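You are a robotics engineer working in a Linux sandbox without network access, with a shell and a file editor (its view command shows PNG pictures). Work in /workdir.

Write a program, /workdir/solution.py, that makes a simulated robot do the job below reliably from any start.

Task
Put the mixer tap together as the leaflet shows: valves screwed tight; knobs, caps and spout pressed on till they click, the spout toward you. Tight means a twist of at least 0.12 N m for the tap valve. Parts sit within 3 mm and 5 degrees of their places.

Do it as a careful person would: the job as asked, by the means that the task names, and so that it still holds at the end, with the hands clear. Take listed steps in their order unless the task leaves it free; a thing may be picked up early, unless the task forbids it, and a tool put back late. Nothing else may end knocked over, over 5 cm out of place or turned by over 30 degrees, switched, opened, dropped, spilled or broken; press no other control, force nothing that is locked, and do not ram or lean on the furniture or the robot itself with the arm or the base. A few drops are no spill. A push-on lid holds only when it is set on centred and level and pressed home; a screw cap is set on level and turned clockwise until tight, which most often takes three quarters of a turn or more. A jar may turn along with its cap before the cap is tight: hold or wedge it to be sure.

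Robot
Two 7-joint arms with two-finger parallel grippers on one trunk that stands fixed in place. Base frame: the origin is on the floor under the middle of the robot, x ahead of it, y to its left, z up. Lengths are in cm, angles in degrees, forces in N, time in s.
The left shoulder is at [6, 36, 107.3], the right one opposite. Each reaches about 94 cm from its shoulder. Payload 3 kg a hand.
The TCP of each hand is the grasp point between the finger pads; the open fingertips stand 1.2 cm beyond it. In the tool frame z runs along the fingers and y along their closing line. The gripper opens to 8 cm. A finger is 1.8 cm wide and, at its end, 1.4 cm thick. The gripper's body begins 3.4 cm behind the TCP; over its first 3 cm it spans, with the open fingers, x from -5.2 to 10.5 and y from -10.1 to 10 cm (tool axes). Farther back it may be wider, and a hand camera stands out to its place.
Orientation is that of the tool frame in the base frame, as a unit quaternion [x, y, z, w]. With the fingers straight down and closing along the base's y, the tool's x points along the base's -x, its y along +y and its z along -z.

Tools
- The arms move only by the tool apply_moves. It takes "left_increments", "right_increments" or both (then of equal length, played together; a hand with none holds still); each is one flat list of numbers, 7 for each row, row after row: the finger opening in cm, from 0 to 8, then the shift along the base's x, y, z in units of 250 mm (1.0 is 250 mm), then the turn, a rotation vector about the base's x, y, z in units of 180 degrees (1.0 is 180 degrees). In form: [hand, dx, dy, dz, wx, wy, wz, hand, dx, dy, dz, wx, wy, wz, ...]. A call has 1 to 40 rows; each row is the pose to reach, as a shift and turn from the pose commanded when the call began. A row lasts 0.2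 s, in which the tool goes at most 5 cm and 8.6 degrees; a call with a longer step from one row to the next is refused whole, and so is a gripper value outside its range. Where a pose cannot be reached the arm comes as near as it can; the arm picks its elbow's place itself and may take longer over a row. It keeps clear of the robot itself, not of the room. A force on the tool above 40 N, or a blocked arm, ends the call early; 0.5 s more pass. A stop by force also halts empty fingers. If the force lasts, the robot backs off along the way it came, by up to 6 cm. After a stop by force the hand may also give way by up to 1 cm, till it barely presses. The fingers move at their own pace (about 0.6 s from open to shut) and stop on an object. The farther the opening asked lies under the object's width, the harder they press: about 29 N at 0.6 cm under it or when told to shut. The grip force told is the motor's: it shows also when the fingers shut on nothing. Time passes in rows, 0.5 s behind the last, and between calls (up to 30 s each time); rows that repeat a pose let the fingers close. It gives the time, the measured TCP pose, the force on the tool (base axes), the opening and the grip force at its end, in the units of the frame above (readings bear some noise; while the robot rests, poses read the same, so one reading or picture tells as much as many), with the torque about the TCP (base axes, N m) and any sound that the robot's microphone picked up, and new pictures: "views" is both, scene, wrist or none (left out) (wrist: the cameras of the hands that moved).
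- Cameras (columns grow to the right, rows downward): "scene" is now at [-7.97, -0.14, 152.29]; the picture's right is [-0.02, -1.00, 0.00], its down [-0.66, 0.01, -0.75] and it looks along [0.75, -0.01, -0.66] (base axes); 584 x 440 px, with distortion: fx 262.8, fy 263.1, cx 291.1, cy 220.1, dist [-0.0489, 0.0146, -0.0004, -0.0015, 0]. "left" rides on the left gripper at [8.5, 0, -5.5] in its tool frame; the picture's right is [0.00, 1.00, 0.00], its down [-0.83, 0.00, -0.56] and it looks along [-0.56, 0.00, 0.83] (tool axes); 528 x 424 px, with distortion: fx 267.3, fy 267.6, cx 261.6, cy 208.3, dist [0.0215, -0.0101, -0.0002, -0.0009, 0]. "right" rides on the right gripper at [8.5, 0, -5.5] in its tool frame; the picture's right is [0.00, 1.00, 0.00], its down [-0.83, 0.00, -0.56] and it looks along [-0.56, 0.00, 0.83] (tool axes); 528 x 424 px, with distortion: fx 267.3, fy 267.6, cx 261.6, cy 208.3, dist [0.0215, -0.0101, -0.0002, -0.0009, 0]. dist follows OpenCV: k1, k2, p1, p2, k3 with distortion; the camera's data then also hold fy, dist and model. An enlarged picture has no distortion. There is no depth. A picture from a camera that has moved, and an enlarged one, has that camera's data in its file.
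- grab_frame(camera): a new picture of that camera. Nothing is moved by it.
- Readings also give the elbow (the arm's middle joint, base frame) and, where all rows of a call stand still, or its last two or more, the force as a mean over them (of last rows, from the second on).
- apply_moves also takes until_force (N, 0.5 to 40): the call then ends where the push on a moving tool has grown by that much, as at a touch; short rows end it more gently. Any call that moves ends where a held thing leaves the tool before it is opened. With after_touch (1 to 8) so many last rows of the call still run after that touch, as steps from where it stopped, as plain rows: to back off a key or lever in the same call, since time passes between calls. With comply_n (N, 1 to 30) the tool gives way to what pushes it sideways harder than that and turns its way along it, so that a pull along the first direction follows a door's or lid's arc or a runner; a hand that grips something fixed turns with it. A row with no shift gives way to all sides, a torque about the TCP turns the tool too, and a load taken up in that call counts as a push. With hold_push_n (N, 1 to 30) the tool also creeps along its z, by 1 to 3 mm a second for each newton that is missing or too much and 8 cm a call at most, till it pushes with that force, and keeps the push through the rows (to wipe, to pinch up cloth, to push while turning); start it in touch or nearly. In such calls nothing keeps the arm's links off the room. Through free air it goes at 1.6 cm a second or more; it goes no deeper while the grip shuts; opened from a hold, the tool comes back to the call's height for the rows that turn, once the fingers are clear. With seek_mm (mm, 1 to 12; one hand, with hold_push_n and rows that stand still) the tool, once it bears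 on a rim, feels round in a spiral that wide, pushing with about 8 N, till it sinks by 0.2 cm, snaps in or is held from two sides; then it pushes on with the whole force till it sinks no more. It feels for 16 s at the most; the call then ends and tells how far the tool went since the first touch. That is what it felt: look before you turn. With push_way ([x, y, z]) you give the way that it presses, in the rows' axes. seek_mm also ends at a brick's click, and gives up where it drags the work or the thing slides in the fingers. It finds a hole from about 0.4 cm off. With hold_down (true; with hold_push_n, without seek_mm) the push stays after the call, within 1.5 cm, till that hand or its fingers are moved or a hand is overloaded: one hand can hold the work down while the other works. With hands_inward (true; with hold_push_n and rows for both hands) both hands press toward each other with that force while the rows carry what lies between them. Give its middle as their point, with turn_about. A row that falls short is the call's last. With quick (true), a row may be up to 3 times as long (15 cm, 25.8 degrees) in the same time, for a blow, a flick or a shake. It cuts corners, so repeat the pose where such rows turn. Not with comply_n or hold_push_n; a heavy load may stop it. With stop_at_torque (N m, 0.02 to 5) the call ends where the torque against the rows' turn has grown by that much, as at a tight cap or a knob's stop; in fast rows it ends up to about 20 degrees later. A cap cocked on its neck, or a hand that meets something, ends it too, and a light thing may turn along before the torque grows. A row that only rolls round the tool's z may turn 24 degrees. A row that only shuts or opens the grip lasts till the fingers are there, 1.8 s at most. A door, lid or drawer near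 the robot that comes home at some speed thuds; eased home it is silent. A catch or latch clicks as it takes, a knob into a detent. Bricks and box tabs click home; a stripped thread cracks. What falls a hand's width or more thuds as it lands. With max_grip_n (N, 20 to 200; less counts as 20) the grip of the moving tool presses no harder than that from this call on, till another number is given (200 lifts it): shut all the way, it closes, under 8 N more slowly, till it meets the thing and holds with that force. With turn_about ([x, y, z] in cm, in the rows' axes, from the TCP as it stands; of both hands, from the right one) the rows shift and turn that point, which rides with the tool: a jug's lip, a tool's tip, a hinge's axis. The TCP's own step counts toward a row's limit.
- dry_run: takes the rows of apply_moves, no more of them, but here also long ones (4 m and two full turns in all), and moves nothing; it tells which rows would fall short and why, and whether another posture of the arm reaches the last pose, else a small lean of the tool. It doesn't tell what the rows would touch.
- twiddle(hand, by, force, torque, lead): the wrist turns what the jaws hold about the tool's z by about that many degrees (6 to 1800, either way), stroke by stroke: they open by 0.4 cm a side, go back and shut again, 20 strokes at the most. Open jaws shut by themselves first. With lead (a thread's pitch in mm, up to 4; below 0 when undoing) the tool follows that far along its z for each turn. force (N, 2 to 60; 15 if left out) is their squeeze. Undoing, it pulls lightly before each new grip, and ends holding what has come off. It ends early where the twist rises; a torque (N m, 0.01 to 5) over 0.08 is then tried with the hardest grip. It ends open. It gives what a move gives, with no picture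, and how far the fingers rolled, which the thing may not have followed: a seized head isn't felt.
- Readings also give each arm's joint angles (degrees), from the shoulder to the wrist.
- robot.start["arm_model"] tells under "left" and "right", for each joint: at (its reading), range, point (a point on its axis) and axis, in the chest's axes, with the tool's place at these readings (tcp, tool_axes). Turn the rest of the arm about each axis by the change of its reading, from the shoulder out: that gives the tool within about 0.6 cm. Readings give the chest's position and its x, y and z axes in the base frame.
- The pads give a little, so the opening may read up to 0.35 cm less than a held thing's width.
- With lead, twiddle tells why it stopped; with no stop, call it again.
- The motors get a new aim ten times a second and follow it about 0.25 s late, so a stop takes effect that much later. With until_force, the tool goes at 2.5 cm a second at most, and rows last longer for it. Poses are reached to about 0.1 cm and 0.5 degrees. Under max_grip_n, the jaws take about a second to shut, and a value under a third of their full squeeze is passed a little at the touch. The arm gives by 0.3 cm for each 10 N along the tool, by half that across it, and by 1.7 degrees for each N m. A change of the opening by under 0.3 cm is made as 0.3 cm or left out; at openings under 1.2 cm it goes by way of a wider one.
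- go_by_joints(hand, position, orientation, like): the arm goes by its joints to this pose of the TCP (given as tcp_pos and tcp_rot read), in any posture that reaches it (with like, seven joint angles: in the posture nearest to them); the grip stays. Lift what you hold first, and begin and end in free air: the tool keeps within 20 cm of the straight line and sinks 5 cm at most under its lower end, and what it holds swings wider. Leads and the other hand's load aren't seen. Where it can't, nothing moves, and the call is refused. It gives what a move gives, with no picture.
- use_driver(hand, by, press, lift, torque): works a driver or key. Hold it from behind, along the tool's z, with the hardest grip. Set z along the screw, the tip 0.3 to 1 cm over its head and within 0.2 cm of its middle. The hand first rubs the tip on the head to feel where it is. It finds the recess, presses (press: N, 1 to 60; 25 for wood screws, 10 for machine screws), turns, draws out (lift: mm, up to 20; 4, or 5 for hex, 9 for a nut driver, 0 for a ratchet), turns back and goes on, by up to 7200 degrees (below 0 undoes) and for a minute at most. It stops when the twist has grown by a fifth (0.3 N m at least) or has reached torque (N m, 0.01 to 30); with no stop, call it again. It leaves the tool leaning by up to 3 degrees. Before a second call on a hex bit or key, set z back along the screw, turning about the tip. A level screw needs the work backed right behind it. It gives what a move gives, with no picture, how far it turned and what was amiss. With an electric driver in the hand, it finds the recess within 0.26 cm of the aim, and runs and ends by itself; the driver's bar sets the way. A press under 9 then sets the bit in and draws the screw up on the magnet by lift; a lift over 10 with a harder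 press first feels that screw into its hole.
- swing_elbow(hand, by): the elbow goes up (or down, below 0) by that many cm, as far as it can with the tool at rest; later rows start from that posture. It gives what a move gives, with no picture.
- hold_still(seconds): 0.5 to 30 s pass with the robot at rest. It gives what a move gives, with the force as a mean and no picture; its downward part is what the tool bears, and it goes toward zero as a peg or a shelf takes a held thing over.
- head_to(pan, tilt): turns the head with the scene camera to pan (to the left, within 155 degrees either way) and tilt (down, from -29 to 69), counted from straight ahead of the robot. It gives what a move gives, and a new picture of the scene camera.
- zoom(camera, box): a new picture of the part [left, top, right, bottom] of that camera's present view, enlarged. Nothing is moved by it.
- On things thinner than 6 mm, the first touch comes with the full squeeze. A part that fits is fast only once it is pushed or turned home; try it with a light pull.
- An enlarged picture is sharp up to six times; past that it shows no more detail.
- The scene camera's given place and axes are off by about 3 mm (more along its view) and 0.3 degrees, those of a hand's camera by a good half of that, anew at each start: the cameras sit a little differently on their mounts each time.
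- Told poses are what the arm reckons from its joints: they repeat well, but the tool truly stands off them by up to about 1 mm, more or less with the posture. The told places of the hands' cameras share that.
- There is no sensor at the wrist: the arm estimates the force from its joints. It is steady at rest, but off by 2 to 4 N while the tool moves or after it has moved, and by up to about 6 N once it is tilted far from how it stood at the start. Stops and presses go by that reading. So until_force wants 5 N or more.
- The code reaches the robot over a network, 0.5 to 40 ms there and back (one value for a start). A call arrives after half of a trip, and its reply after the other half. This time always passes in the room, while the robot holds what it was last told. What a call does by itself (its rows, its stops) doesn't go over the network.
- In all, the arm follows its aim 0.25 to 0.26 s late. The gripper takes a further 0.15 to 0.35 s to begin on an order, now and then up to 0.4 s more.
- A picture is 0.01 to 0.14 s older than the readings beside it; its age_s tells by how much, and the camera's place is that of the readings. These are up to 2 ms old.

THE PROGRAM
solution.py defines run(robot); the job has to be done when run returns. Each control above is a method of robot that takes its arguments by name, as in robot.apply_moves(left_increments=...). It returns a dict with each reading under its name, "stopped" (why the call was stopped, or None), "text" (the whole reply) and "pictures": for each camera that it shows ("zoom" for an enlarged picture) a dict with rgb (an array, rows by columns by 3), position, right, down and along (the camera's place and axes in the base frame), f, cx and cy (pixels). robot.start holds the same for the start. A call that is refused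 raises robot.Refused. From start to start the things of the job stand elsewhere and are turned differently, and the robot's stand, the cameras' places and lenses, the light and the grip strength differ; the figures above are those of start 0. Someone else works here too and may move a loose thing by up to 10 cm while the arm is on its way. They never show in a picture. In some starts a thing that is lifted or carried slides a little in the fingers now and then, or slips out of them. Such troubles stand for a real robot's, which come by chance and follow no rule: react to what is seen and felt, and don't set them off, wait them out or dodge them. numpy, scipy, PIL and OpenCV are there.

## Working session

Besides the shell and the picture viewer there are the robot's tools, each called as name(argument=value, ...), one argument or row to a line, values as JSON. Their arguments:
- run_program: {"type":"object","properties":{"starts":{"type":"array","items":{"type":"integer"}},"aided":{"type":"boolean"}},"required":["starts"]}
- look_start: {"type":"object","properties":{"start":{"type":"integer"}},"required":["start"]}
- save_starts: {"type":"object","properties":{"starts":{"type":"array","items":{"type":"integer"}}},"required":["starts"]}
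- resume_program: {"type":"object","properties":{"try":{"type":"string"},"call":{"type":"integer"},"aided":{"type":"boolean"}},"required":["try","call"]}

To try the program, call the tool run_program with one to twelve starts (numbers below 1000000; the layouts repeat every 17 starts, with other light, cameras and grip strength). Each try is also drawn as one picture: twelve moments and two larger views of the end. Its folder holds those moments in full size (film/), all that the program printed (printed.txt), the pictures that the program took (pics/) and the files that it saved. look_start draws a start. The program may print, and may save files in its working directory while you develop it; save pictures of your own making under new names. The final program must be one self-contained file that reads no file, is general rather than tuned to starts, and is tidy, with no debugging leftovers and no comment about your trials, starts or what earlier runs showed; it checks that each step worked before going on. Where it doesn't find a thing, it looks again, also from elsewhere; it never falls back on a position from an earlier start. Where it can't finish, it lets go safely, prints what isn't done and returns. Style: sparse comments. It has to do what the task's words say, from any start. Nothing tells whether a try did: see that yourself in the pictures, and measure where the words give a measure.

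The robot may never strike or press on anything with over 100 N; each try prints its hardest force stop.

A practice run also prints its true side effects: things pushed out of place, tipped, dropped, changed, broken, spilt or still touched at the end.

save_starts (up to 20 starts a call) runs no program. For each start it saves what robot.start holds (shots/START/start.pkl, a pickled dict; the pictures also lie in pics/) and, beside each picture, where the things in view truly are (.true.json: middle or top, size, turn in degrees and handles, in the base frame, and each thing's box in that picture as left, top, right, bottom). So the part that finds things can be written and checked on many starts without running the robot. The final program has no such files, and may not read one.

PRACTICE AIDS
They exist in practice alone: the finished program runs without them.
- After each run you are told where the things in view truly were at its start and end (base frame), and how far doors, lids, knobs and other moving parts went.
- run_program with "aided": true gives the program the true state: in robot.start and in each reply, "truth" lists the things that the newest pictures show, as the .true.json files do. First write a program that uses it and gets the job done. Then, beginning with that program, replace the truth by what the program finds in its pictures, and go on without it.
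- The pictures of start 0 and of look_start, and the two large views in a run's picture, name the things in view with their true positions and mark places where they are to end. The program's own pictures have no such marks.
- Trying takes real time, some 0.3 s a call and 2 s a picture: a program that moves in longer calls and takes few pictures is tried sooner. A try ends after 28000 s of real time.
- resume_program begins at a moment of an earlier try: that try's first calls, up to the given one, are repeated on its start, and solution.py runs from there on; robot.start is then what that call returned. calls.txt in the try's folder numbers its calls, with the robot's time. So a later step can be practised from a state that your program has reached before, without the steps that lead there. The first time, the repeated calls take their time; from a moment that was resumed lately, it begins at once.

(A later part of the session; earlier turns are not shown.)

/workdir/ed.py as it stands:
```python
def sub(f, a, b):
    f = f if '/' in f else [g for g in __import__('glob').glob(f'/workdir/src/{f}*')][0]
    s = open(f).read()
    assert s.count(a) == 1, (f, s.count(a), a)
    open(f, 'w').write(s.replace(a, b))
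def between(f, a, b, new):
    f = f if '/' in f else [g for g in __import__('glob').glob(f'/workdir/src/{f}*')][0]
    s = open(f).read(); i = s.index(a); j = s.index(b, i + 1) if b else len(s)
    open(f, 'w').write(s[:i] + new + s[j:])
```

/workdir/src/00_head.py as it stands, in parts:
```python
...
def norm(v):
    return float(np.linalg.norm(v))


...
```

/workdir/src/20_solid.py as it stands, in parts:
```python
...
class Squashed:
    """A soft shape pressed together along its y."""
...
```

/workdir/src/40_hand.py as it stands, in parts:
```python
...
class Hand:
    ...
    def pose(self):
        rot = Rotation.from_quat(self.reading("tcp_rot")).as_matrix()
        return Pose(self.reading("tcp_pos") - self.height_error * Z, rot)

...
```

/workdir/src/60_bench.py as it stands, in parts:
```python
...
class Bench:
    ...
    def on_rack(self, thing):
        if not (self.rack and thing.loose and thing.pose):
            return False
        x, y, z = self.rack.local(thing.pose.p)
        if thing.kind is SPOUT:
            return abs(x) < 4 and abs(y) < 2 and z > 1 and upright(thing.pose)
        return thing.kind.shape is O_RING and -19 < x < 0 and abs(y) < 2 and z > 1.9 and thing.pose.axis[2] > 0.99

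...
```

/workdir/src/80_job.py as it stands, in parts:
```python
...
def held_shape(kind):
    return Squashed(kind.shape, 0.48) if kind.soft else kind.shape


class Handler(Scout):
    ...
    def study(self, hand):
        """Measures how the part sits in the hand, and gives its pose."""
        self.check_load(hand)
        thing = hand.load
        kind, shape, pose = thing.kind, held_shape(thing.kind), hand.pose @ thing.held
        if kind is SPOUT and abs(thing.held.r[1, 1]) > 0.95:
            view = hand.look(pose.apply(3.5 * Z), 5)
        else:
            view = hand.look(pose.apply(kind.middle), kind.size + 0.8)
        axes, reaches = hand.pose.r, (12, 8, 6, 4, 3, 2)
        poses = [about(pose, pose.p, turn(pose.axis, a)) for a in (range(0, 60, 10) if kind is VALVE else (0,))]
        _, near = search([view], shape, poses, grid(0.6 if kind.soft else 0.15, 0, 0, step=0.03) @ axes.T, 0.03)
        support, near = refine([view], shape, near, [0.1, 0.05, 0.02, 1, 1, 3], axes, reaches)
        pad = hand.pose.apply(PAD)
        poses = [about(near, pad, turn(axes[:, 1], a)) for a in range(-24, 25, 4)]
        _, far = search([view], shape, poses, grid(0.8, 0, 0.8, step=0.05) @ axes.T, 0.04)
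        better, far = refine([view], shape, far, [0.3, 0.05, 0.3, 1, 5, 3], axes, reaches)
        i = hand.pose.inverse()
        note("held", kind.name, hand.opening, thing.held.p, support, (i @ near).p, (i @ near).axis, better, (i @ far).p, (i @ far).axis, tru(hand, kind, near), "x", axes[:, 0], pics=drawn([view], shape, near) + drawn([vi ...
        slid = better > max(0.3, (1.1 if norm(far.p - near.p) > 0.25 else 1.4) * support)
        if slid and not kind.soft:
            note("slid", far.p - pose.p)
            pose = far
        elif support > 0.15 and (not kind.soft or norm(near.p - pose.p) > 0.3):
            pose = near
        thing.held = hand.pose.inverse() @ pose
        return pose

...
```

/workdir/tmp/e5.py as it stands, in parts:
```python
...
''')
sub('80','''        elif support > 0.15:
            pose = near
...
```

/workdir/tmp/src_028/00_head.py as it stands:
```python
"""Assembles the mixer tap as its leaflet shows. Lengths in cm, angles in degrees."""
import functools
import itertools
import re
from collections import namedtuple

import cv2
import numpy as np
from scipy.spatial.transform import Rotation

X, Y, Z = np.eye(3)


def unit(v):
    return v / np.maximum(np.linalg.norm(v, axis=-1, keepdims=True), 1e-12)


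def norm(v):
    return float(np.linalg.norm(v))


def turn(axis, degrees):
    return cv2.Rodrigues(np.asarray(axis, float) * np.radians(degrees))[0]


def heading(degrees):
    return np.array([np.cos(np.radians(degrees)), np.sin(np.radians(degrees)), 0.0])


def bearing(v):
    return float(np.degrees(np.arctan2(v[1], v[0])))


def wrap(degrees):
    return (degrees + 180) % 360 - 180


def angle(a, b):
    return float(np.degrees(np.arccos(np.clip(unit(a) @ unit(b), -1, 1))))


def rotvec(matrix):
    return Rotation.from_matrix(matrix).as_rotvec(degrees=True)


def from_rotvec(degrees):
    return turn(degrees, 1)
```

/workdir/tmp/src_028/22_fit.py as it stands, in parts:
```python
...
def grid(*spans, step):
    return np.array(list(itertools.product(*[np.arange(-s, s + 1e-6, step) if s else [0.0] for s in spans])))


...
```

View /workdir/tmp/a.png

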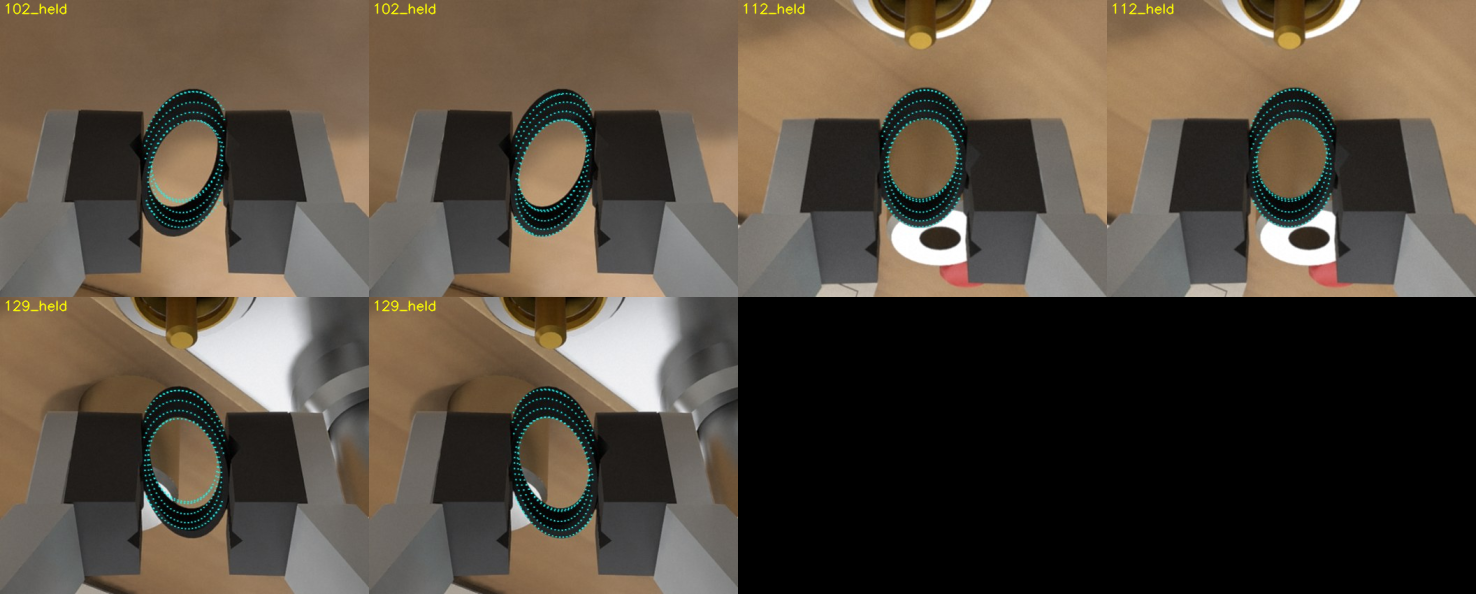

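```bash
cd /workdir && grep -n "Squashed\|held_shape\|\.soft" src/*.py; sed -n 1,215p src/20_solid.py
```

```text
src/20_solid.py:168:class Squashed:
src/25_parts.py:48:        self.soft = colour == "black"
src/50_grips.py:43:    return [Grip(kind, base @ from_above(tips, t), (abs(t) / (7 if kind.soft else 14)) ** 1.5) for t in tilts]
src/60_bench.py:98:        pts = grip.pose.apply(Gripper(1.3 if step.kind.soft else grip.width).skin())
src/60_bench.py:149:                and abs(tool.r[:, 1] @ self.rack.r[:, 0]) > (0.12 if thing.kind.soft else 0.6))
src/80_job.py:3:def held_shape(kind):
src/80_job.py:4:    return Squashed(kind.shape, 0.48) if kind.soft else kind.shape
src/80_job.py:101:        least, most = (0.9, 3.1) if kind.soft else (1.6, 5) if grip.rough else (grip.width - 0.55, grip.width + 0.5)
src/80_job.py:141:        kind, shape, pose = thing.kind, held_shape(thing.kind), hand.pose @ thing.held
src/80_job.py:148:        _, near = search([view], shape, poses, grid(0.6 if kind.soft else 0.15, 0, 0, step=0.03) @ axes.T, 0.03)
src/80_job.py:157:        if slid and not kind.soft:
src/80_job.py:160:        elif support > 0.15 and (not kind.soft or norm(near.p - pose.p) > 0.3):
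src/80_job.py:167:        for opening in (2.2, 2.8, 3.7) if thing.kind.soft else (hand.opening + 0.4, hand.opening + 1.2):
src/85_fitter.py:27:            foot = self.mark(hand, step, [(pose, held_shape(thing.kind))])
src/85_fitter.py:34:                if jammed and not thing.kind.soft:
src/85_fitter.py:40:                if hand.pose.p[2] - level.p[2] < max(depth + 0.2, step.high + 0.4 * thing.kind.soft):
# ---------------------------------------------------------------- shapes

def frame(axis):
    """A rotation whose third column is the given axis."""
    z = unit(np.asarray(axis, float))
    x = unit(np.cross(Y if abs(z[1]) < 0.9 else X, z))
    return np.column_stack([x, np.cross(z, x), z])


class Pose:
    """A place and an orientation; a @ b is b expressed outside of a."""

    def __init__(self, p, r=np.eye(3)):
        self.p, self.r = np.array(p, float), np.array(r, float)

    def __matmul__(self, other):
        return Pose(self.apply(other.p), self.r @ other.r)

    def __add__(self, shift):
        return Pose(self.p + shift, self.r)

    def apply(self, pts):
        return np.asarray(pts, float) @ self.r.T + self.p

    def local(self, pts):
        return (pts - self.p) @ self.r

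    def inverse(self):
        return Pose(-self.p @ self.r, self.r.T)

    @property
    def axis(self):
        return self.r[:, 2]


def about(pose, point, rot):
    """The pose turned about a point."""
    return Pose(point + rot @ (pose.p - point), rot @ pose.r)


def segment(a, b, spacing):
    a, b = np.array(a, float), np.array(b, float)
    count = max(2, int(norm(b - a) / spacing))
    return a + np.outer((np.arange(count) + 0.5) / count, b - a), np.tile(unit(b - a), (count, 1))


def joined(pieces):
    return tuple(np.concatenate(column) for column in zip(*pieces))


class Solid:
    """A turned shape from its closed (radius, height) profile; a third entry marks a soft corner."""
    CELL = 0.01

    def __init__(self, *profile):
        self.profile = np.array([p[:2] for p in profile], float)
        self.sharp = np.array([len(p) == 2 and p[0] > 0 for p in profile])
        self.radius, self.top = self.profile.max(0)
        self.foot, self.middle = self.profile[:, 1].min(), self.top / 2 * Z
        cells = np.round((self.profile - [0, self.foot]) / self.CELL).astype(np.int32) + [0, 4]
        mask = np.zeros(cells.max(0)[::-1] + 5, np.uint8)
        cv2.fillPoly(mask, [cells], 1)
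        self.mask = cv2.erode(mask, np.ones((3, 3), np.uint8)).astype(bool)

    def contains(self, pts):
        r = np.hypot(pts[..., 0], pts[..., 1]) / self.CELL + 0.5
        h = (pts[..., 2] - self.foot) / self.CELL + 4.5
        rows, cols = self.mask.shape
        return self.mask[np.clip(h, 0, rows - 1).astype(int), np.clip(r, 0, cols - 1).astype(int)]

    def hides(self, pts, eye):
        steps = np.concatenate([np.arange(0.03, 0.5, 0.03), np.arange(0.5, 7, 0.08)])
        return self.contains(pts[:, None] + steps[:, None] * unit(eye - pts)[:, None]).any(1)

    def lines(self, eye, spacing):
        """Creases and silhouettes as pieces of (points, tangents)."""
        pieces = []
        for i, (r, h) in enumerate(self.profile):
            if self.sharp[i]:
                a = np.linspace(0, 2 * np.pi, max(10, int(2 * np.pi * r / spacing)), endpoint=False)
                c, s = np.cos(a), np.sin(a)
                pieces.append((np.stack([r * c, r * s, h + 0 * a], 1), np.stack([-s, c, 0 * a], 1)))
            j = (i + 1) % len(self.profile)
            r2, h2 = self.profile[j]
            if h2 - h > 0.25 and r > 0 and (self.sharp[i] or self.sharp[j] or abs(unit(eye)[2]) < 0.5):
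                cos = (r + (r2 - r) / (h2 - h) * (eye[2] - h)) / max(np.hypot(*eye[:2]), 1e-6)
                for side in (-1, 1) if abs(cos) < 0.97 else ():
                    out = heading(bearing(eye) + side * np.degrees(np.arccos(cos)))
                    pieces.append(segment(r * out + h * Z, r2 * out + h2 * Z, spacing))
        return pieces

    def edges(self, eye, spacing):
        """Edge points that show from the eye, with their tangents, in the shape's own axes."""
        pts, tangents = joined(self.lines(eye, spacing))
        shown = ~self.hides(pts, eye)
        return pts[shown], tangents[shown]

    def section(self):
        """The corners of the narrowest cut through the axis."""
        return np.vstack([self.profile, self.profile * [-1, 1]])

    def skin(self):
        """Points all over the surface."""
        ring = np.vstack([segment([*a, 0], [*b, 0], 0.25)[0]
                          for a, b in zip(self.profile, np.roll(self.profile, 1, 0))] +
                         [np.pad(self.profile, ((0, 0), (0, 1)))])
        return np.vstack([np.outer(ring[:, 0], heading(a)) + np.outer(ring[:, 1], Z) for a in range(0, 360, 10)])


class Nut(Solid):
    """A turned shape with a hexagonal stretch whose flats face along y."""

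    def __init__(self, flats, low, high, *profile):
        super().__init__(*profile)
        self.flats, self.span = flats, (low, high)

    def contains(self, pts):
        across = np.abs(pts @ np.array([heading(a) for a in (30, 90, 150)]).T).max(-1)
        between = (pts[..., 2] > self.span[0]) & (pts[..., 2] < self.span[1] - 0.01)
        return super().contains(pts) | (between & (across < self.flats / 2 - 0.01))

    def section(self):
        return np.vstack([super().section(), list(itertools.product((-self.flats / 2, self.flats / 2), self.span))])

    def skin(self):
        corner, (low, high) = self.flats / np.sqrt(3), self.span
        return np.vstack([super().skin(), Solid((0, low), (corner, low), (corner, high), (0, high)).skin()])

    def lines(self, eye, spacing):
        corners = [self.flats / np.sqrt(3) * heading(a) for a in range(0, 420, 60)]
        low, high = (h * Z for h in self.span)
        pieces = super().lines(eye, spacing)
        for a, b in zip(corners, corners[1:]):
            pieces += [segment(a + low, a + high, spacing), segment(a + high, b + high, spacing)]
        return pieces


class SwanNeck(Solid):
    """A turned foot with a tube that rises from it and arches over toward x."""

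    def __init__(self, bore, rise, bend, outlet, *profile):
        super().__init__(*profile)
        self.tube, self.rise, self.bend = bore, rise, bend
        self.middle = np.array([bend, 0, (rise + bend + bore) / 2])
        a = np.radians(np.arange(0, 181, 3))
        arch = (np.stack([bend - bend * np.cos(a), 0 * a, rise + bend * np.sin(a)], 1),
                np.stack([np.sin(a), 0 * a, np.cos(a)], 1))
        self.spine = joined([segment(self.top * Z, rise * Z, 0.25), arch,
                             segment([2 * bend, 0, rise], [2 * bend, 0, outlet], 0.25)])

    def lines(self, eye, spacing):
        pts, tangents = self.spine
        side = self.tube * unit(np.cross(tangents, eye - pts))
        return super().lines(eye, spacing) + [(pts + side, tangents), (pts - side, tangents)]

    def hides(self, pts, eye):
        ray, to = unit(eye - pts), self.spine[0] - pts[:, None]
        along = np.maximum((to * ray[:, None]).sum(2), 0)
        gap = np.linalg.norm(to - along[..., None] * ray[:, None], axis=2).min(1)
        return super().hides(pts, eye) | (gap < 0.9 * self.tube)

    def skin(self):
        pts, tangents = self.spine
        return np.vstack([super().skin()] + [pts + 1.1 * self.tube * (c * Y + s * np.cross(tangents, Y))
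                                             for c, s, _ in map(heading, range(0, 360, 20))])


class Squashed:
    """A soft shape pressed together along its y."""

    def __init__(self, shape, share):
        self.shape, self.scale = shape, np.array([1, share, 1])
        self.radius, self.top = shape.radius, shape.top

    def edges(self, eye, spacing):
        pts, tangents = self.shape.edges(eye / self.scale, spacing)
        return pts * self.scale, unit(tangents * self.scale)

    def hides(self, pts, eye):
        return self.shape.hides(pts / self.scale, eye / self.scale)


class Blocks:
    """Boxes given by their low and high corners."""

    def __init__(self, boxes):
        self.boxes = np.array(boxes, float)

    def edges(self, eye, spacing):
        return np.zeros((0, 3)), np.zeros((0, 3))

    def hides(self, pts, eye):
        ray = (eye - pts)[:, None, None] + 1e-9
        crossings = np.sort((self.boxes - pts[:, None, None]) / ray, axis=2)
        enter, leave = crossings[:, :, 0].max(2), crossings[:, :, 1].min(2)
        return ((enter < leave) & (leave > 0) & (enter < 1)).any(1)


class Group:
    """Shapes fixed to each other, each with its offset."""

    def __init__(self, *members):
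        self.members = [(np.array(offset, float), shape) for offset, shape in members]

    def edges(self, eye, spacing):
        pieces = []
        for offset, shape in self.members:
            pts, tangents = shape.edges(eye - offset, spacing)
            pieces.append((pts + offset, tangents))
        pts, tangents = joined(pieces)
        shown = ~self.hides(pts, eye)
        return pts[shown], tangents[shown]

    def hides(self, pts, eye):
        return np.any([shape.hides(pts - offset, eye - offset) for offset, shape in self.members], axis=0)
```

```bash
cd /workdir && cat src/00_head.py src/10_view.py src/22_fit.py; sed -n 1,59p src/25_parts.py
```

```text
"""Assembles the mixer tap as its leaflet shows. Lengths in cm, angles in degrees."""
import contextlib
import functools
import itertools
import re
from collections import namedtuple

import cv2
import numpy as np
from scipy.spatial.transform import Rotation

X, Y, Z = np.eye(3)


def unit(v):
    return v / np.maximum(np.linalg.norm(v, axis=-1, keepdims=True), 1e-12)


def norm(v):
    return float(np.linalg.norm(v))


def turn(axis, degrees):
    return cv2.Rodrigues(np.asarray(axis, float) * np.radians(degrees))[0]


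def heading(degrees):
    return np.array([np.cos(np.radians(degrees)), np.sin(np.radians(degrees)), 0.0])


def bearing(v):
    return float(np.degrees(np.arctan2(v[1], v[0])))


def wrap(degrees):
    return (degrees + 180) % 360 - 180


def angle(a, b):
    return float(np.degrees(np.arccos(np.clip(unit(a) @ unit(b), -1, 1))))


def rotvec(matrix):
    return Rotation.from_matrix(matrix).as_rotvec(degrees=True)


def from_rotvec(degrees):
    return turn(degrees, 1)
# ---------------------------------------------------------------- pictures

# Colours as the shift of log(red / green) and log(blue / green) from the table's wood.
PAINTS = {"wood": (0, 0), "grey": (-0.19, 0.26), "red": (0.6, 0.16), "blue": (-0.42, 0.72),
          "green": (-0.52, -0.14), "brass": (0.03, -0.3)}


class View:
    """An undistorted picture with its camera. ground: points that are mostly bare table, if such are known."""

    def __init__(self, pic):
        self.rgb = np.asarray(pic["rgb"], np.float32)
        self.pos = np.array(pic["position"], float)
        self.axes = np.array([pic["right"], pic["down"], pic["along"]], float)
        self.f = float(pic["f"])
        self.c = np.array([pic["cx"], pic["cy"]], float) - 0.5
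        self.size = np.array(self.rgb.shape[1::-1])
        self.screens, self.cache = [], {}
        self.ground = None

    def blocked(self, pts):
        """Which points lie behind one of the screens: (pose, shape) of things in the way."""
        hidden = np.zeros(len(pts), bool)
        for pose, shape in self.screens:
            hidden |= shape.hides(pose.local(pts), pose.local(self.pos))
        return hidden

    def project(self, pts):
        v = (pts - self.pos) @ self.axes.T
        return self.f * v[..., :2] / np.maximum(v[..., 2:], 1e-3) + self.c

    def on_level(self, px, z):
        d = (np.asarray(px, float) - self.c) / self.f @ self.axes[:2] + self.axes[2]
        return self.pos + d * ((z - self.pos[2]) / np.minimum(d[..., 2:], -1e-3))

    def scale(self, point):
        return self.f / max((point - self.pos) @ self.axes[2], 1e-3)

    def inside(self, px, margin=2):
        return np.all((px > margin) & (px < self.size - 1 - margin), axis=-1)

    def log(self, blur):
        key = ("log", blur)
        if key not in self.cache:
            self.cache[key] = np.log(cv2.GaussianBlur(self.rgb, (0, 0), blur) + 14)
        return self.cache[key]

    def field(self, blur):
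        """Edge direction as a doubled angle, with a strength that saturates at one."""
        key = ("field", blur)
        if key not in self.cache:
            img = self.log(blur)
            mean = img.mean(2, keepdims=True)
            img = mean + 2 * (img - mean)
            gx = cv2.Sobel(img, cv2.CV_32F, 1, 0, scale=blur / 8)
            gy = cv2.Sobel(img, cv2.CV_32F, 0, 1, scale=blur / 8)
            xx, yy, xy = (gx * gx).sum(2), (gy * gy).sum(2), (gx * gy).sum(2)
            total = xx + yy + 1e-9
            ridge = np.sqrt(total)
            peak = cv2.dilate(ridge, np.ones((2 * int(round(1.5 * blur)) + 1,) * 2, np.uint8))
            gain = (ridge / peak) ** 2 / (total + 0.04 ** 2)
            self.cache[key] = np.dstack([(xx - yy) * gain, 2 * xy * gain])
        return self.cache[key]

    def paint(self, colour):
        """A mask of the pixels that have this colour."""
        if colour not in self.cache:
            img = self.log(1.0)
            tint, light = img[..., ::2] - img[..., 1:2], img.mean(2)
            woody = (np.abs(tint - [0.22, -0.31]) < [0.15, 0.17]).all(2)
            known = woody.mean() > 0.1
            if self.ground is not None:
                px = self.project(self.ground)
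                woody, known = tuple(px[self.inside(px)].astype(int).T[::-1]), True
            tint -= np.median(tint[woody], axis=0) if known else np.float32([0.22, -0.29])
            light = light - (np.median(light[woody]) if known else 4.8)
            nearest = np.argmin([((tint - np.float32(p)) ** 2).sum(2) for p in PAINTS.values()], axis=0)
            nearest[self.rgb.max(2) == 0] = len(PAINTS)
            masks = {name: nearest == i for i, name in enumerate(PAINTS)}
            around = cv2.morphologyEx(light, cv2.MORPH_CLOSE, np.ones((41, 41), np.uint8))
            masks["black"] = (nearest <= 1) & (light < around - 0.35) & (light < -0.25)
            masks["white"] = masks["grey"] & ~masks["black"]
            self.cache.update({name: mask.astype(np.float32) for name, mask in masks.items()})
        return self.cache[colour]

    def painted(self, colour, pts):
        """The share of the points that show this colour."""
        return sample(self.paint(colour), self.project(pts)).mean(-1)

    def normals(self, pts, tangents):
        d = self.project(pts + 0.01 * tangents) - self.project(pts)
        return unit(np.stack([-d[..., 1], d[..., 0]], -1))

    def support(self, pts, tangents, blur, shifts=np.zeros((1, 3))):
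        """How well the picture shows an edge at each model point, from -1 to 1, for each shift."""
        n = self.normals(pts, tangents)
        e = sample(self.field(max(1, round(2 * blur) / 2)), self.project(pts + shifts[:, None]))
        return e[..., 0] * (n[..., 0] ** 2 - n[..., 1] ** 2) + e[..., 1] * 2 * n[..., 0] * n[..., 1]

    def snap(self, pts, tangents, reach):
        """The nearest strong edge across each model point: pixel, normal, weight."""
        px, n = self.project(pts), self.normals(pts, tangents)
        t = np.arange(-reach - 1, reach + 1.01, 0.5)
        along = np.stack([-n[:, 1], n[:, 0]], -1)
        line = px[:, None] + t[:, None] * n[:, None]
        img = self.cache.setdefault("root", np.sqrt(cv2.GaussianBlur(self.rgb, (0, 0), 0.8) + 14))
        prof = sum(sample(img, line + k * along[:, None]) for k in (-1.5, 0, 1.5)) / 3
        g = np.linalg.norm(prof[:, 2:] - prof[:, :-2], axis=2)
        t = t[1:-1]
        peak = (g[:, 1:-1] >= g[:, 2:]) & (g[:, 1:-1] > g[:, :-2])
        k = np.argmax(g[:, 1:-1] * peak * np.exp(-(t[1:-1] / reach) ** 2), axis=1) + 1
        i = np.arange(len(px))
        a, b, c = g[i, k - 1], g[i, k], g[i, k + 1]
        offset = t[k] + 0.25 * np.clip((a - c) / np.minimum(a - 2 * b + c, -1e-9), -1, 1)
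        weight = b ** 2 / (b ** 2 + 0.3 ** 2) * peak[i, k - 1] * self.inside(px, reach + 2)
        return px + offset[:, None] * n, n, weight


def panorama(tiles):
    """One picture from enlarged parts of the same view."""
    f = max(t["f"] for t in tiles)
    corners = np.array([(np.array([[0, 0], t["rgb"].shape[1::-1]]) - [t["cx"], t["cy"]]) * f / t["f"] for t in tiles])
    origin = np.floor(corners[:, 0].min(0))
    size = tuple(int(c) for c in corners[:, 1].max(0) - origin)
    rgb = np.zeros(size[::-1] + (3,), np.uint8)
    for tile, corner in zip(tiles, corners):
        k = f / tile["f"]
        warp = np.column_stack([k * np.eye(2), corner[0] - origin + (k - 1) / 2])
        cv2.warpAffine(np.ascontiguousarray(tile["rgb"], np.uint8), warp, size, rgb, borderMode=cv2.BORDER_TRANSPARENT)
    return View(dict(tiles[0], rgb=rgb, f=f, cx=-origin[0], cy=-origin[1]))


def sample(img, px):
    flat = np.asarray(px, np.float32).reshape(-1, 2)
    count = len(flat)
    flat = np.concatenate([flat, np.zeros((1000 - count % 1000, 2), np.float32)]).reshape(-1, 1000, 2)
    out = cv2.remap(img, flat, None, cv2.INTER_LINEAR, borderMode=cv2.BORDER_CONSTANT)
    return out.reshape((-1,) + img.shape[2:])[:count].reshape(px.shape[:-1] + img.shape[2:])


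def polish(items, x, slack, reach):
    """One robust least-squares step toward the edges. items: (view, x -> points and tangents)."""
    found = [view.snap(*model(x), reach) for view, model in items]
    weight = np.concatenate([f[2] for f in found])
    stiffness = np.maximum(np.asarray(slack, float), 1e-4) ** -2

    def misses(y):
        return np.concatenate([((view.project(model(y)[0]) - px) * n).sum(1)
                               for (view, model), (px, n, _) in zip(items, found)])

    r = misses(x)
    jac = np.stack([(misses(x + 1e-3 * e) - r) / 1e-3 for e in np.eye(len(x))], 1)
    step = np.zeros(len(x))
    for _ in range(5):
        w = 0.1 * weight / (1 + ((r + jac @ step) / (0.35 * reach)) ** 2)
        step = -np.linalg.solve(jac.T @ (jac * w[:, None]) + np.diag(stiffness), jac.T @ (w * r) + x * stiffness)
    return x + step
def outline(view, shape, pose, spacing):
    """The shape's edge points that the view can show, in the shape's axes."""
    pts, tangents = shape.edges(pose.local(view.pos), spacing)
    world = pose.apply(pts)
    shown = view.inside(view.project(world)) & ~view.blocked(world)
    return pts[shown], tangents[shown]


def grid(*spans, step):
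    return np.array(list(itertools.product(*[np.arange(-s, s + 1e-6, step) if s else [0.0] for s in spans])))


def search(views, shape, poses, shifts, blur, bonus=0.0, spacing=0.25):
    """The best of the given poses and shifts, with its share of supported edge."""
    best = -1.0, poses[0]
    for pose in poses:
        total, count = np.zeros(len(shifts)), 0
        for view in views:
            pts, tangents = outline(view, shape, pose, spacing)
            if len(pts):
                total += view.support(pose.apply(pts), tangents @ pose.r.T, blur * view.scale(pose.p), shifts).sum(1)
                count += len(pts)
        total = total / max(count, 1) + bonus
        k = np.argmax(total)
        if count > 8 and total[k] > best[0]:
            best = total[k], pose + shifts[k]
    return best


def refine(views, shape, pose, slack, basis=np.eye(3), reaches=(6, 4, 3, 2)):
    """The fitted pose and its support. slack: play in shift and turn along the basis' axes."""
    def moved(x):
        return Pose(pose.p + basis @ x[:3], from_rotvec(basis @ x[3:]) @ pose.r)

    def model(pts, tangents):
        return lambda x: (moved(x).apply(pts), tangents @ moved(x).r.T)

    x = np.zeros(6)
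    for reach in reaches:
        shown = [(view, outline(view, shape, moved(x), 0.1)) for view in views]
        items = [(view, model(*edges)) for view, edges in shown if len(edges[0]) > 8]
        if not items:
            return 0.0, pose
        x = polish(items, x, slack, reach)
    return float(np.concatenate([view.support(*m(x), 1.5)[0] for view, m in items]).mean()), moved(x)
# ---------------------------------------------------------------- the kit
# Heights count from a part's foot, and on the tap and the rack from the table.

BOARD, BODY, SIDE, CENTRE, LIP = 3.0, 5.6, 7.42, 9.84, 0.3
SPREAD, DOTS = 7.6, 3.7
RACK, RIDGE, SOCKET, SOCKET_FLOOR = 1.4, 2.2, 3.3, 1.2


def post(radius, height):
    return Solid((0, -height), (radius, -height, 0), (radius, -0.09), (radius - 0.09, 0), (1.1, 0),
                 (1.1, LIP), (1.045, LIP), (0.96, 0.14), (0.96, -1.3, 0), (0, -1.3))


def seat(side):
    """The middle of a post's shoulder in the tap's axes: x to the back, y to the red side."""
    return np.array([0, side * SPREAD, SIDE if side else CENTRE])


def dot(side):
    return np.array([-DOTS, side * SPREAD, BOARD])


SIDE_POST, CENTRE_POST = post(1.6, SIDE - BODY), post(1.5, CENTRE - BODY)
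DOT = Solid((0, 0), (0.65, 0, 0), (0.65, 0.02), (0, 0.02))
TAP = Group((seat(0), CENTRE_POST), *((seat(s), SIDE_POST) for s in (1, -1)), *((dot(s), DOT) for s in (1, -1)),
            (0 * Z, Blocks([((-4.7, -11.4, 0), (4.7, 11.4, BOARD - 0.02)), ((-2.4, -9, 0), (2.4, 9, BODY - 0.1))])))
SPOUT_SOCKET = Solid((0, RACK - SOCKET_FLOOR), (2.2, RACK - SOCKET_FLOOR), (2.2, SOCKET - SOCKET_FLOOR),
                     (0, SOCKET - SOCKET_FLOOR))
SPOUT_STAND = Solid((0, RACK), (2.2, RACK), (2.2, SOCKET), (1.5, SOCKET), (1.5, 4.48), (0.95, 4.95), (0.89, 4.96, 0),
                    (0.89, 11, 0), (0, 11))


def spread(pts, count):
    """So many of the points, each as far as can be from those before it."""
    chosen, gap = [], np.linalg.norm(pts - pts.mean(0), axis=1)
    for _ in range(count):
        chosen.append(pts[np.argmax(gap)])
        gap = np.minimum(gap, np.linalg.norm(pts - chosen[-1], axis=1))
    return np.array(chosen)


class Kind:
    """A sort of part. tips: the fingertips' height on it in a grip from above; holds: the pads' from the side."""

    def __init__(self, name, colour, tips, holds, shape):
        self.name, self.colour, self.tips, self.holds, self.shape = name, colour, tips, holds, shape
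        self.skin = shape.skin()
        self.soft = colour == "black"
        self.middle = shape.middle
        self.size = np.linalg.norm(self.skin - self.middle, axis=1).max()

    def patch(self, rest):
        """Points that show the part's colour; chrome mirrors the table except where it faces up."""
        height = self.skin @ rest.r[2]
        if self.colour == "grey":
            return spread(self.skin[height > height.max() - (1.3 if self is SPOUT else 0.45)], 130)
        return spread(self.skin[self.skin[:, 2] > (0.45 if self is JUMPER else 0.15)], 130)

    def laid(self, rot):
```

```bash
cd /workdir && python - <<'E'
from ed import *
between('20','class Squashed:','class Blocks:','')
sub('80','''def held_shape(kind):
    return Squashed(kind.shape, 0.48) if kind.soft else kind.shape


''','')
sub('80','''        kind, shape, pose = thing.kind, held_shape(thing.kind), hand.pose @ thing.held
''','''        kind, shape, pose = thing.kind, thing.kind.shape, hand.pose @ thing.held
        if kind.soft:
            return pose
''')
sub('80','''        """Measures how the part sits in the hand, and gives its pose."""''','''        """Measures how a rigid part sits in the hand, and gives the part's pose."""''')
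sub('80','grid(0.6 if kind.soft else 0.15, 0, 0, step=0.03)','grid(0.15, 0, 0, step=0.03)')
sub('80','''        slid = better > max(0.3, (1.1 if norm(far.p - near.p) > 0.25 else 1.4) * support)
        if slid and not kind.soft:
''','''        if better > max(0.3, (1.1 if norm(far.p - near.p) > 0.25 else 1.4) * support):
''')
sub('80','elif support > 0.15 and (not kind.soft or norm(near.p - pose.p) > 0.3):','elif support > 0.15:')
sub('80','(0.9, 3.1) if kind.soft','(1.19, 3.1) if kind.soft')
sub('85','held_shape(thing.kind)','thing.kind.shape')
E
grep -n "class Blocks" -B6 src/20_solid.py; cat src/27_find.py src/75_scout.py
```

```text
162-    def skin(self):
163-        pts, tangents = self.spine
164-        return np.vstack([super().skin()] + [pts + 1.1 * self.tube * (c * Y + s * np.cross(tangents, Y))
165-                                             for c, s, _ in map(heading, range(0, 360, 20))])
166-
167-
168:class Blocks:
# ---------------------------------------------------------------- finding things

def circle(radius, count=12):
    return radius * np.array([heading(a) for a in np.arange(count) * 360 / count])


def find_tap(view):
    """The tap's pose from the brass mouths of its side posts and the dots beside them, or None."""
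    mask = cv2.morphologyEx(view.paint("brass").astype(np.uint8), cv2.MORPH_CLOSE, np.ones((7, 7), np.uint8))
    _, _, stats, _ = cv2.connectedComponentsWithStats(mask)
    stats = stats[1:][np.argsort(-stats[1:, 4])[:20]]
    mouths = view.on_level(stats[:, :2] + stats[:, 2:4] / 2, view.pos[2] - 1) - view.pos
    best = 0.3, None
    for (left, wide), (right, _) in itertools.permutations(zip(mouths, stats[:, 2]), 2):
        drop = 2 * SPREAD / max(norm(left - right), 1e-6)
        pose = Pose(view.pos + drop * (left + right) / 2 - (SIDE + LIP) * Z, turn(Z, bearing(left - right) - 90))
        if not 45 < pose.p[2] < 105 or not 1.2 < wide / view.scale(view.pos + drop * left) < 3.2:
            continue
        marks = [view.painted(colour, pose.apply(dot(side) + grid(1, 1, 0, step=0.25)))
                 for colour, side in (("red", 1), ("blue", -1))]
        if max(marks) > 0.08:
            sight = unit(pose.p - view.pos)
            poses = [pose @ Pose(0 * Z, turn(Z, a)) + d * sight for a in (-1.5, 0, 1.5) for d in (-2, 0, 2)]
            _, pose = search([view], TAP, poses, grid(0.5, 0.5, 0, step=0.1), 0.1)
            best = max(best, refine([view], TAP, pose, [3, 3, 3, 0, 0, 3], reaches=(4, 3, 2)), key=lambda b: b[0])
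    return best[1]


def colour_fit(view, colour, pts, shifts=np.zeros((1, 3))):
    """For each shift, a bonus for the colour being on the points and not around them."""
    inside = view.painted(colour, shifts[:, None] + pts[:45])
    if colour in ("grey", "white"):
        return 0.1 * (inside - 0.7)
    middle = pts.mean(0)
    across = frame(view.pos - middle)[:, :2]
    cells = grid(3.2, 3.2, step=0.4)
    gap = np.linalg.norm(cells[:, None] - (pts - middle) @ across, axis=2).min(1)
    halo = middle + cells[(gap > 0.45) & (gap < 1.3)] @ across.T
    return 0.6 * (inside - 0.7) - 1.5 * view.painted(colour, shifts[:, None] + halo)


def scan(view, shape, colour, patch, rests, spots):
    """Fitted (merit, pose) of a shape that rests over one of the spots, the best first."""
    least = 0.3 if colour in ("grey", "white") else 0.45
    spots = spots[view.inside(view.project(spots), 5)]
    spots = spots[view.painted(colour, spots[:, None] + np.vstack([r.apply(patch[:12]) for r in rests[::4]])) > 0.15]
    spots = spots[view.painted("wood", spots[:, None] + circle(shape.radius + 1)) > 0.3]
    spots = spots[~view.blocked(spots + rests[0].apply(patch.mean(0)))]
    found = []
    for rest in rests:
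        near = spots[view.painted(colour, spots[:, None] + rest.apply(patch[:45])) > least]
        blocks = np.unique(near[:, :2] // 3, axis=0, return_inverse=True)[1].ravel()
        for block in set(blocks):
            here = near[blocks == block]
            pose = rest + here.mean(0)
            shifts = (here[:, None] - here.mean(0) + grid(0.13, 0.13, 0, step=0.13)).reshape(-1, 3)
            found.append(search([view], shape, [pose], shifts, 0.09, colour_fit(view, colour, pose.apply(patch), shifts)))
    fitted = []
    for merit, pose in sorted(found, key=lambda f: -f[0]):
        if merit > 0.17 and len(fitted) < 6 and all(norm(pose.p - p.p) > 2.5 for _, p in fitted):
            if shown_share(view, shape, pose) > 0.5:
                support, pose = settle([view], shape, pose, 0.2, (3, 2, 2))
                merit = support * shown_share(view, shape, pose) + colour_fit(view, colour, pose.apply(patch))[0]
                fitted.append((merit, pose))
    return sorted(fitted, key=lambda f: -f[0])


def shown_share(view, shape, pose):
    """One if the view shows most of the shape's edges, less if it doesn't."""
    whole = len(shape.edges(pose.local(view.pos), 0.4)[0])
    return min(1.0, len(outline(view, shape, pose, 0.4)[0]) / (0.8 * whole + 1e-9))


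def settle(views, shape, pose, span, reaches=(6, 4, 3, 2), lift=0.05):
    """Fits a shape that rests on something level and lies within span of the pose."""
    rolls = range(0, 60, 12) if isinstance(shape, Nut) else (0,)
    turns = (0,) if angle(pose.axis, Z) % 177 < 3 and not isinstance(shape, SwanNeck) else (-6, 0, 6)
    poses = [about(pose, pose.apply(shape.middle), turn(Z, a) @ turn(pose.axis, roll)) for a in turns for roll in rolls]
    step = max(0.04, span / 22)
    _, pose = search(views, shape, poses, grid(span, span, 0, step=step), step)
    return refine(views, shape, pose, [1, 1, lift, 0, 0, 8], reaches=reaches)


def turned(rest, step=12):
    """A resting pose in all the headings that look different."""
    return [Pose(0 * Z, turn(Z, a)) @ rest for a in (range(0, 360, step) if abs(rest.axis[2]) < 0.99 else (0,))]


def find_racked_spout(view, spots):
    found = []
    for _, stand in scan(view, SPOUT_STAND, "grey", circle(1.2, 12) + 4.7 * Z, [Pose(0 * Z)], spots)[:3]:
        poses = [Pose(stand.p + SOCKET_FLOOR * Z, turn(Z, a) @ turn(Y, 2)) for a in range(0, 360, 5)]
        _, pose = search([view], SPOUT.shape, poses, grid(0.1, 0.1, 0, step=0.1), 0.15)
        found.append(refine([view], SPOUT.shape, pose, [0.2, 0.2, 0.05, 2, 2, 8]))
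    return found


def find_parts(view, kind, levels, fallen=False):
    """Where the picture shows a kind of part, as (merit, pose). levels: spots on the table, then on higher tops."""
    found = find_racked_spout(view, levels[0]) if kind is SPOUT else []
    tries = list(itertools.product(kind.rests, levels)) if fallen else []
    if kind.shape is O_RING:
        tries.append((Pose(RIDGE * Z), levels[0]))
    elif not fallen and kind is not SPOUT:
        tries.append((kind.usual_rest, levels[0]))
    for rest, spots in tries:
        found += scan(view, kind.shape, kind.colour, kind.patch(rest), turned(rest, 6 if kind is SPOUT else 12), spots)
    return sorted(found, key=lambda f: -f[0])


def locate(views, kind, rough, levels):
    """The support and pose of a part near a rough pose, whether it stands, lies or leans."""
    shape, middle = kind.shape, rough.apply(kind.middle)

    def judged(support, pose, trust=1.0):
        tint = np.mean([view.painted(kind.colour, pose.apply(kind.patch(pose))) for view in views])
        return trust * support * np.mean([shown_share(v, shape, pose) for v in views]) * min(1, tint / 0.4), pose

    near = [spots[np.linalg.norm((spots - middle)[:, :2], axis=1) < 2.2 + 4.5 * (kind is SPOUT)] for spots in levels]
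    poses = [rough] + [pose for view in views for _, pose in find_parts(view, kind, near, True)[:4]]
    fits = [judged(*settle(views, shape, pose, 0.6)) for pose in poses]
    support, rough = max(fits, key=lambda fit: fit[0])
    if support < 0.5:
        middle, shifts = rough.apply(kind.middle), grid(1.2, 1.2, 0.8, step=0.2) + 0.5 * Z
        if kind is SPOUT:
            poses, shifts = [about(rough, middle, from_rotvec(w)) for w in grid(36, 36, 0, step=12)], 2 * shifts
        else:
            axes = spread(unit(grid(3.5, 3.5, 3.5, step=1)), 130)
            poses = [Pose(middle - rot @ kind.middle, rot) for rot in map(frame, axes)]
        coarse = sorted((search(views, shape, [p], shifts, 0.15, spacing=0.5) for p in poses), key=lambda f: -f[0])
        fits += [judged(*refine(views, shape, pose, [1, 1, 1, 15, 15, 15], reaches=(16, 12, 8, 6, 4, 3, 2)), 0.85)
                 for _, pose in coarse[:8]]
    support, pose = max(fits, key=lambda fit: fit[0])
    if kind.two_ended and pose.axis[2] < -0.5:
        pose = pose @ Pose(shape.top * Z, turn(Y, 180))
    return support, pose
# ---------------------------------------------------------------- looking round

class Overview:
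    """The scene camera's view, enlarged piece by piece as it is needed."""

    def __init__(self, robot, pan, tilt):
        self.robot, self.aim, self.tiles = robot, (pan, tilt), {}
        self.plain = View(robot.head_to(pan=pan, tilt=tilt)["pictures"]["scene"])

    def of(self, px):
        cell = self.plain.size / 6
        first, last = np.clip(np.array([px.min(0), px.max(0)]) // cell, 0, 5).astype(int)
        keys = list(itertools.product(range(first[0], last[0] + 1), range(first[1], last[1] + 1)))
        for key in keys:
            if key not in self.tiles:
                box = np.clip([key * cell - 2, key * cell + cell + 2], 0, self.plain.size).ravel()
                tile = self.robot.zoom(camera="scene", box=box.tolist())["pictures"]["zoom"]
                left, top, right, bottom = box.astype(int)
                exposure = tile["rgb"].mean() / self.plain.rgb[top:bottom, left:right].mean()
                self.tiles[key] = dict(tile, rgb=np.minimum(tile["rgb"] / exposure, 255).astype(np.uint8))
        return panorama([self.tiles[key] for key in keys])

    def around(self, tap):
        view = self.of(self.plain.project(tap.apply(grid(20, 40, 0, step=10))))
        view.ground = tap.apply(grid(16, 30, 0, step=0.5))
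        return view


class Scout:
    """Moves the hands out of each other's way and finds the things on the table."""

    def __init__(self, robot):
        readings = dict(robot.start)
        self.robot = robot
        self.hands = [Hand(robot, readings, name) for name in ("left", "right")]
        self.bench = self.aim = self.scene_shift = None
        self.examined = []

    def other(self, hand):
        return self.hands[hand is self.hands[0]]

    def parking(self, hand):
        side = 1 if hand is self.hands[0] else -1
        return Pose([38, 58 * side, 111], turn(Z, 35 * side) @ DOWN)

    def parked(self, hand):
        return norm(hand.pose.p - self.parking(hand).p) < 2

    def go(self, hand, goal):
        relief, other = self.bench.relief() if self.bench else Relief(0), self.other(hand)
        relief.heights = np.maximum(relief.heights, relief.table + 4)
        if self.bench and not self.parked(other):
            relief.add(other.pose.apply(np.vstack([other.skin(), FINE_SKIN])))
        hand.travel(goal, relief)

    def park(self, *hands):
        for hand in sorted(hands, key=lambda h: h.load is not None):
            if not self.parked(hand):
                self.go(hand, self.parking(hand))

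    def lookout(self, point, slant=0, hands=None, ways=range(0, 360, 30)):
        """Brings a hand's camera to so many degrees off straight above the point; gives that hand, if any can."""
        sight, relief, options = np.array([-np.sin(np.radians(25)), 0, np.cos(np.radians(25))]), self.bench.relief(), []
        for hand in hands or [h for h in self.hands if h.load is None]:
            tries = list(itertools.product((23, 29, 37), ways, (0, 12, 24, 36)))
            rots = [turn(Z, way) @ turn(Y, 25 - off) @ DOWN for _, way, off in tries]
            tools = [Pose(point - rot @ (far * sight + CAMERA.p), rot) for rot, (far, _, _) in zip(rots, tries)]
            cost = 2 * hand.rate(tools, 8, relief, 0) + [far / 3 + abs(off - slant) / 6 for far, _, off in tries]
            options.append(Way(cost.min() + 2 * self.parked(hand), "look", hand, None, tools[cost.argmin()]))
        way = cheapest(options)
        if way.cost > 50:
            return None
        self.park(self.other(way.hand))
        way.hand.grip = 8.0
        self.go(way.hand, way.tool)
        return way.hand

    def find_bench(self):
        """Finds the tap with the scene camera and measures it with the hands' cameras."""
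        for aim in ((0, 48), (35, 48), (-35, 48), (0, 30), (0, 64)):
            overview = Overview(self.robot, *aim)
            seen = find_tap(overview.of(overview.plain.size * np.array([[0.4], [0.6]])))
            if seen:
                break
        else:
            raise Trouble("the tap isn't in sight")
        self.aim, view = aim, overview.around(seen)
        self.bench = Bench(seen)
        self.bench.clutter = clutter(view, seen, self.bench.points())
        middle, across = seen.apply(SIDE * Z), bearing(seen.r[:, 1])
        views = [hand.look(middle, 11) for hand in self.hands for ways in (0, 180)
                 if self.lookout(middle, 36, [hand], across + ways + np.array([-30, 0, 30]))]
        sight = unit(middle - view.pos)
        _, tap = search(views, TAP, [seen + d * sight for d in np.arange(-2.4, 2.5, 0.3)], grid(0.8, 0.8, 0, step=0.1), 0.1)
        support, tap = max((refine(views, TAP, tap + dz * Z, [3, 3, 3, 0, 0, 3], reaches=(4, 3, 3, 2, 2, 2))
                            for dz in (-0.4, -0.2, 0, 0.2, 0.4)), key=lambda fit: fit[0])
        note("tap", support, seen.p, tap.p, bearing(tap.r[:, 0]), [refine(views[i:i + 2], TAP, tap, [3, 3, 3, 0, 0, 3], reaches=(3, 2))[1].p for i in (0, 2) if views[i:]], pics=drawn(views, TAP, tap))
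        if len(views) < 2 or support < 0.25:
            raise Trouble("the tap can't be measured")
        seen = Pose(view.on_level(view.project(middle), tap.p[2] + SIDE) - SIDE * Z, tap.r)
        self.scene_shift = tap.p - refine([view], TAP, seen, [3, 3, 0, 0, 0, 3], reaches=(4, 3, 2))[1].p
        view.pos = view.pos + self.scene_shift
        rough, self.bench = self.bench.clutter, Bench(tap)
        self.bench.clutter = rough
        self.take_stock(view)
        for hand in self.hands[::-1]:
            self.feel_height(hand)
        self.hunt(self.hidden(view))
        self.bench.clutter = clutter(view, tap, self.bench.points())
        note("clutter", pics=[(View(dict(rgb=cv2.resize(view.rgb, None, fx=.25, fy=.25, interpolation=cv2.INTER_AREA), position=view.pos, right=view.axes[0], down=view.axes[1], along=view.axes[2], f=view.f / 4, cx=view.c[0] / 4, cy=view.c[1] / 4)), np.array([[x + 5, y - 85, tap.p[2]] for y, x in np.argwhere(self.bench.clutter.heights[::8, ::8] > 0)]).reshape(-1, 3))])
        note("survey", [t.kind.name for t in self.bench.missing()], pics=[(View(dict(rgb=cv2.resize(view.rgb, None, fx=.5, fy=.5), position=view.pos, right=view.axes[0], down=view.axes[1], along=view.axes[2], f=view.f / 2, cx=view.c[0] / 2, cy=view.c[1] / 2)),)])

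    def feel_height(self, hand):
        """Touches a post with the shut fingertips, to set right how high the hand reckons it is."""
        tools = [self.bench.post(side) @ Pose((LIP + 1.2 + 0.014 * tilt) * Z, turn(Z, a) @ turn(Y, tilt) @ DOWN)
                 for tilt in (0, 5) for side in POSTS for a in range(0, 360, 30)]
        cost = hand.rate([t + 2 * Z for t in tools], 0, self.bench.relief()) + [angle(t.axis, -Z) for t in tools]
        if cost.min() < 30:
            tool, hand.grip = tools[cost.argmin()], 0.0
            self.park(self.other(hand))
            self.go(hand, tool + 3 * Z)
            hand.jaws(0)
            hand.line(tool + 0.6 * Z, step=1)
            for depth in (0.25, 0.5, 0.75):
                hand.play(rows_through([hand.pose, tool + -depth * Z], 0.1) + [tool + -depth * Z])
                error = hand.pose.p[2] - tool.p[2]
                note("feel", hand.name, angle(tool.axis, -Z), depth, error, hand.reading("wrist_force"), self.bench.table + error)
                if error + depth > 0.15:
                    hand.height_error += error
                    break
            hand.line(hand.pose + 4 * Z)
            hand.grip = 8.0

    def take_stock(self, view, fallen=False):
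        """Gives the missing things the places at which the view shows them."""
        bench, tries = self.bench, 0
        for merit, kind, pose in bench.sightings(view, fallen):
            least, middle = 0.22 if kind.colour == "brass" or kind is SPOUT else 0.33, pose.apply(kind.middle)
            if fallen:
                known = any(k is kind and norm(p - middle) < 1.5 for k, p in self.examined)
                if known or merit < 0.18 or tries > 2 or not bench.claimant(kind, pose):
                    continue
                self.examined.append((kind, middle))
                note("maybe", kind.name, merit, middle, pose.axis)
                tries, least, (merit, pose) = tries + 1, 0.28, self.examine(kind, pose)
            thing = bench.claimant(kind, pose)
            if thing and merit > least:
                thing.pose, thing.sighted = resting(kind, pose), False
                note("found", kind.name, merit, pose.p, pose.axis)
        bench.align_rack()

    def examine(self, kind, pose):
        """The support and pose of a part near the given pose, from views all round it."""
        middle, views = pose.apply(kind.middle), []
        for way in (0, 120, 240):
            hand = self.lookout(middle, 30, ways=way + np.array([-40, 0, 40]))
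            if hand:
                views.append(hand.look(middle, kind.size + 2.5))
                views[-1].screens += self.bench.screens(middle)
        support, pose = locate(views, kind, pose, self.bench.levels()) if views else (0.0, pose)
        note("fallen", kind.name, support, pose.apply(kind.middle), angle(pose.axis, Z), views and tru(self.hands[0], kind, pose), pics=drawn(views, kind.shape, pose))
        return support, pose

    def hidden(self, view):
        """Weights for a hunt: high where the view can't show the table."""
        places = self.bench.places + Z
        view.screens = [(self.bench.tap, TAP)] + [(t.pose, t.kind.shape) for t in self.bench.standing()]
        weights = np.where(view.blocked(places), 1.0, 0.01)
        racked = [t for t in self.bench.things if t.loose and (t.kind.shape is O_RING or t.kind is SPOUT)]
        known = [t.pose.p for t in racked if t.pose]
        if 0 < len(known) < len(racked):
            weights += 3.0 * (np.linalg.norm(places - np.mean(known, 0), axis=1) < 9)
        return weights

    def hunt(self, weights, fallen=False, looks=12):
        """Looks down on the likeliest places until nothing is missing."""
        bench = self.bench
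        near = np.exp(-(np.linalg.norm(bench.places[:, None] - bench.places[::3], axis=2) / 9) ** 2)
        for _ in range(looks):
            if not bench.missing() or weights.max() < 1e-3:
                return
            centre = bench.places[::3][np.argmax(weights @ near)]
            weights[np.linalg.norm(bench.places - centre, axis=1) < 7] *= 0.02
            hand = self.lookout(centre)
            if hand:
                view = hand.look(centre, 13)
                note("hunt", centre, [t.kind.name for t in bench.missing()], pics=[(view,)])
                self.take_stock(view, fallen)
                weights[view.inside(view.project(bench.places), 40) & ~view.blocked(bench.places + Z)] = 0

    def look_near(self, clue):
        self.examined.clear()
        self.hunt(self.nearness(clue), True, 2)

    def nearness(self, clue):
        return np.exp(-(np.linalg.norm((self.bench.places - clue)[:, :2], axis=1) / 8) ** 2)

    def look_everywhere(self, clue):
        self.park(*self.hands)
        view = Overview(self.robot, *self.aim).around(self.bench.tap)
        view.pos = view.pos + self.scene_shift
        self.take_stock(view, True)
        self.hunt(self.hidden(view) + self.nearness(clue), True)
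```

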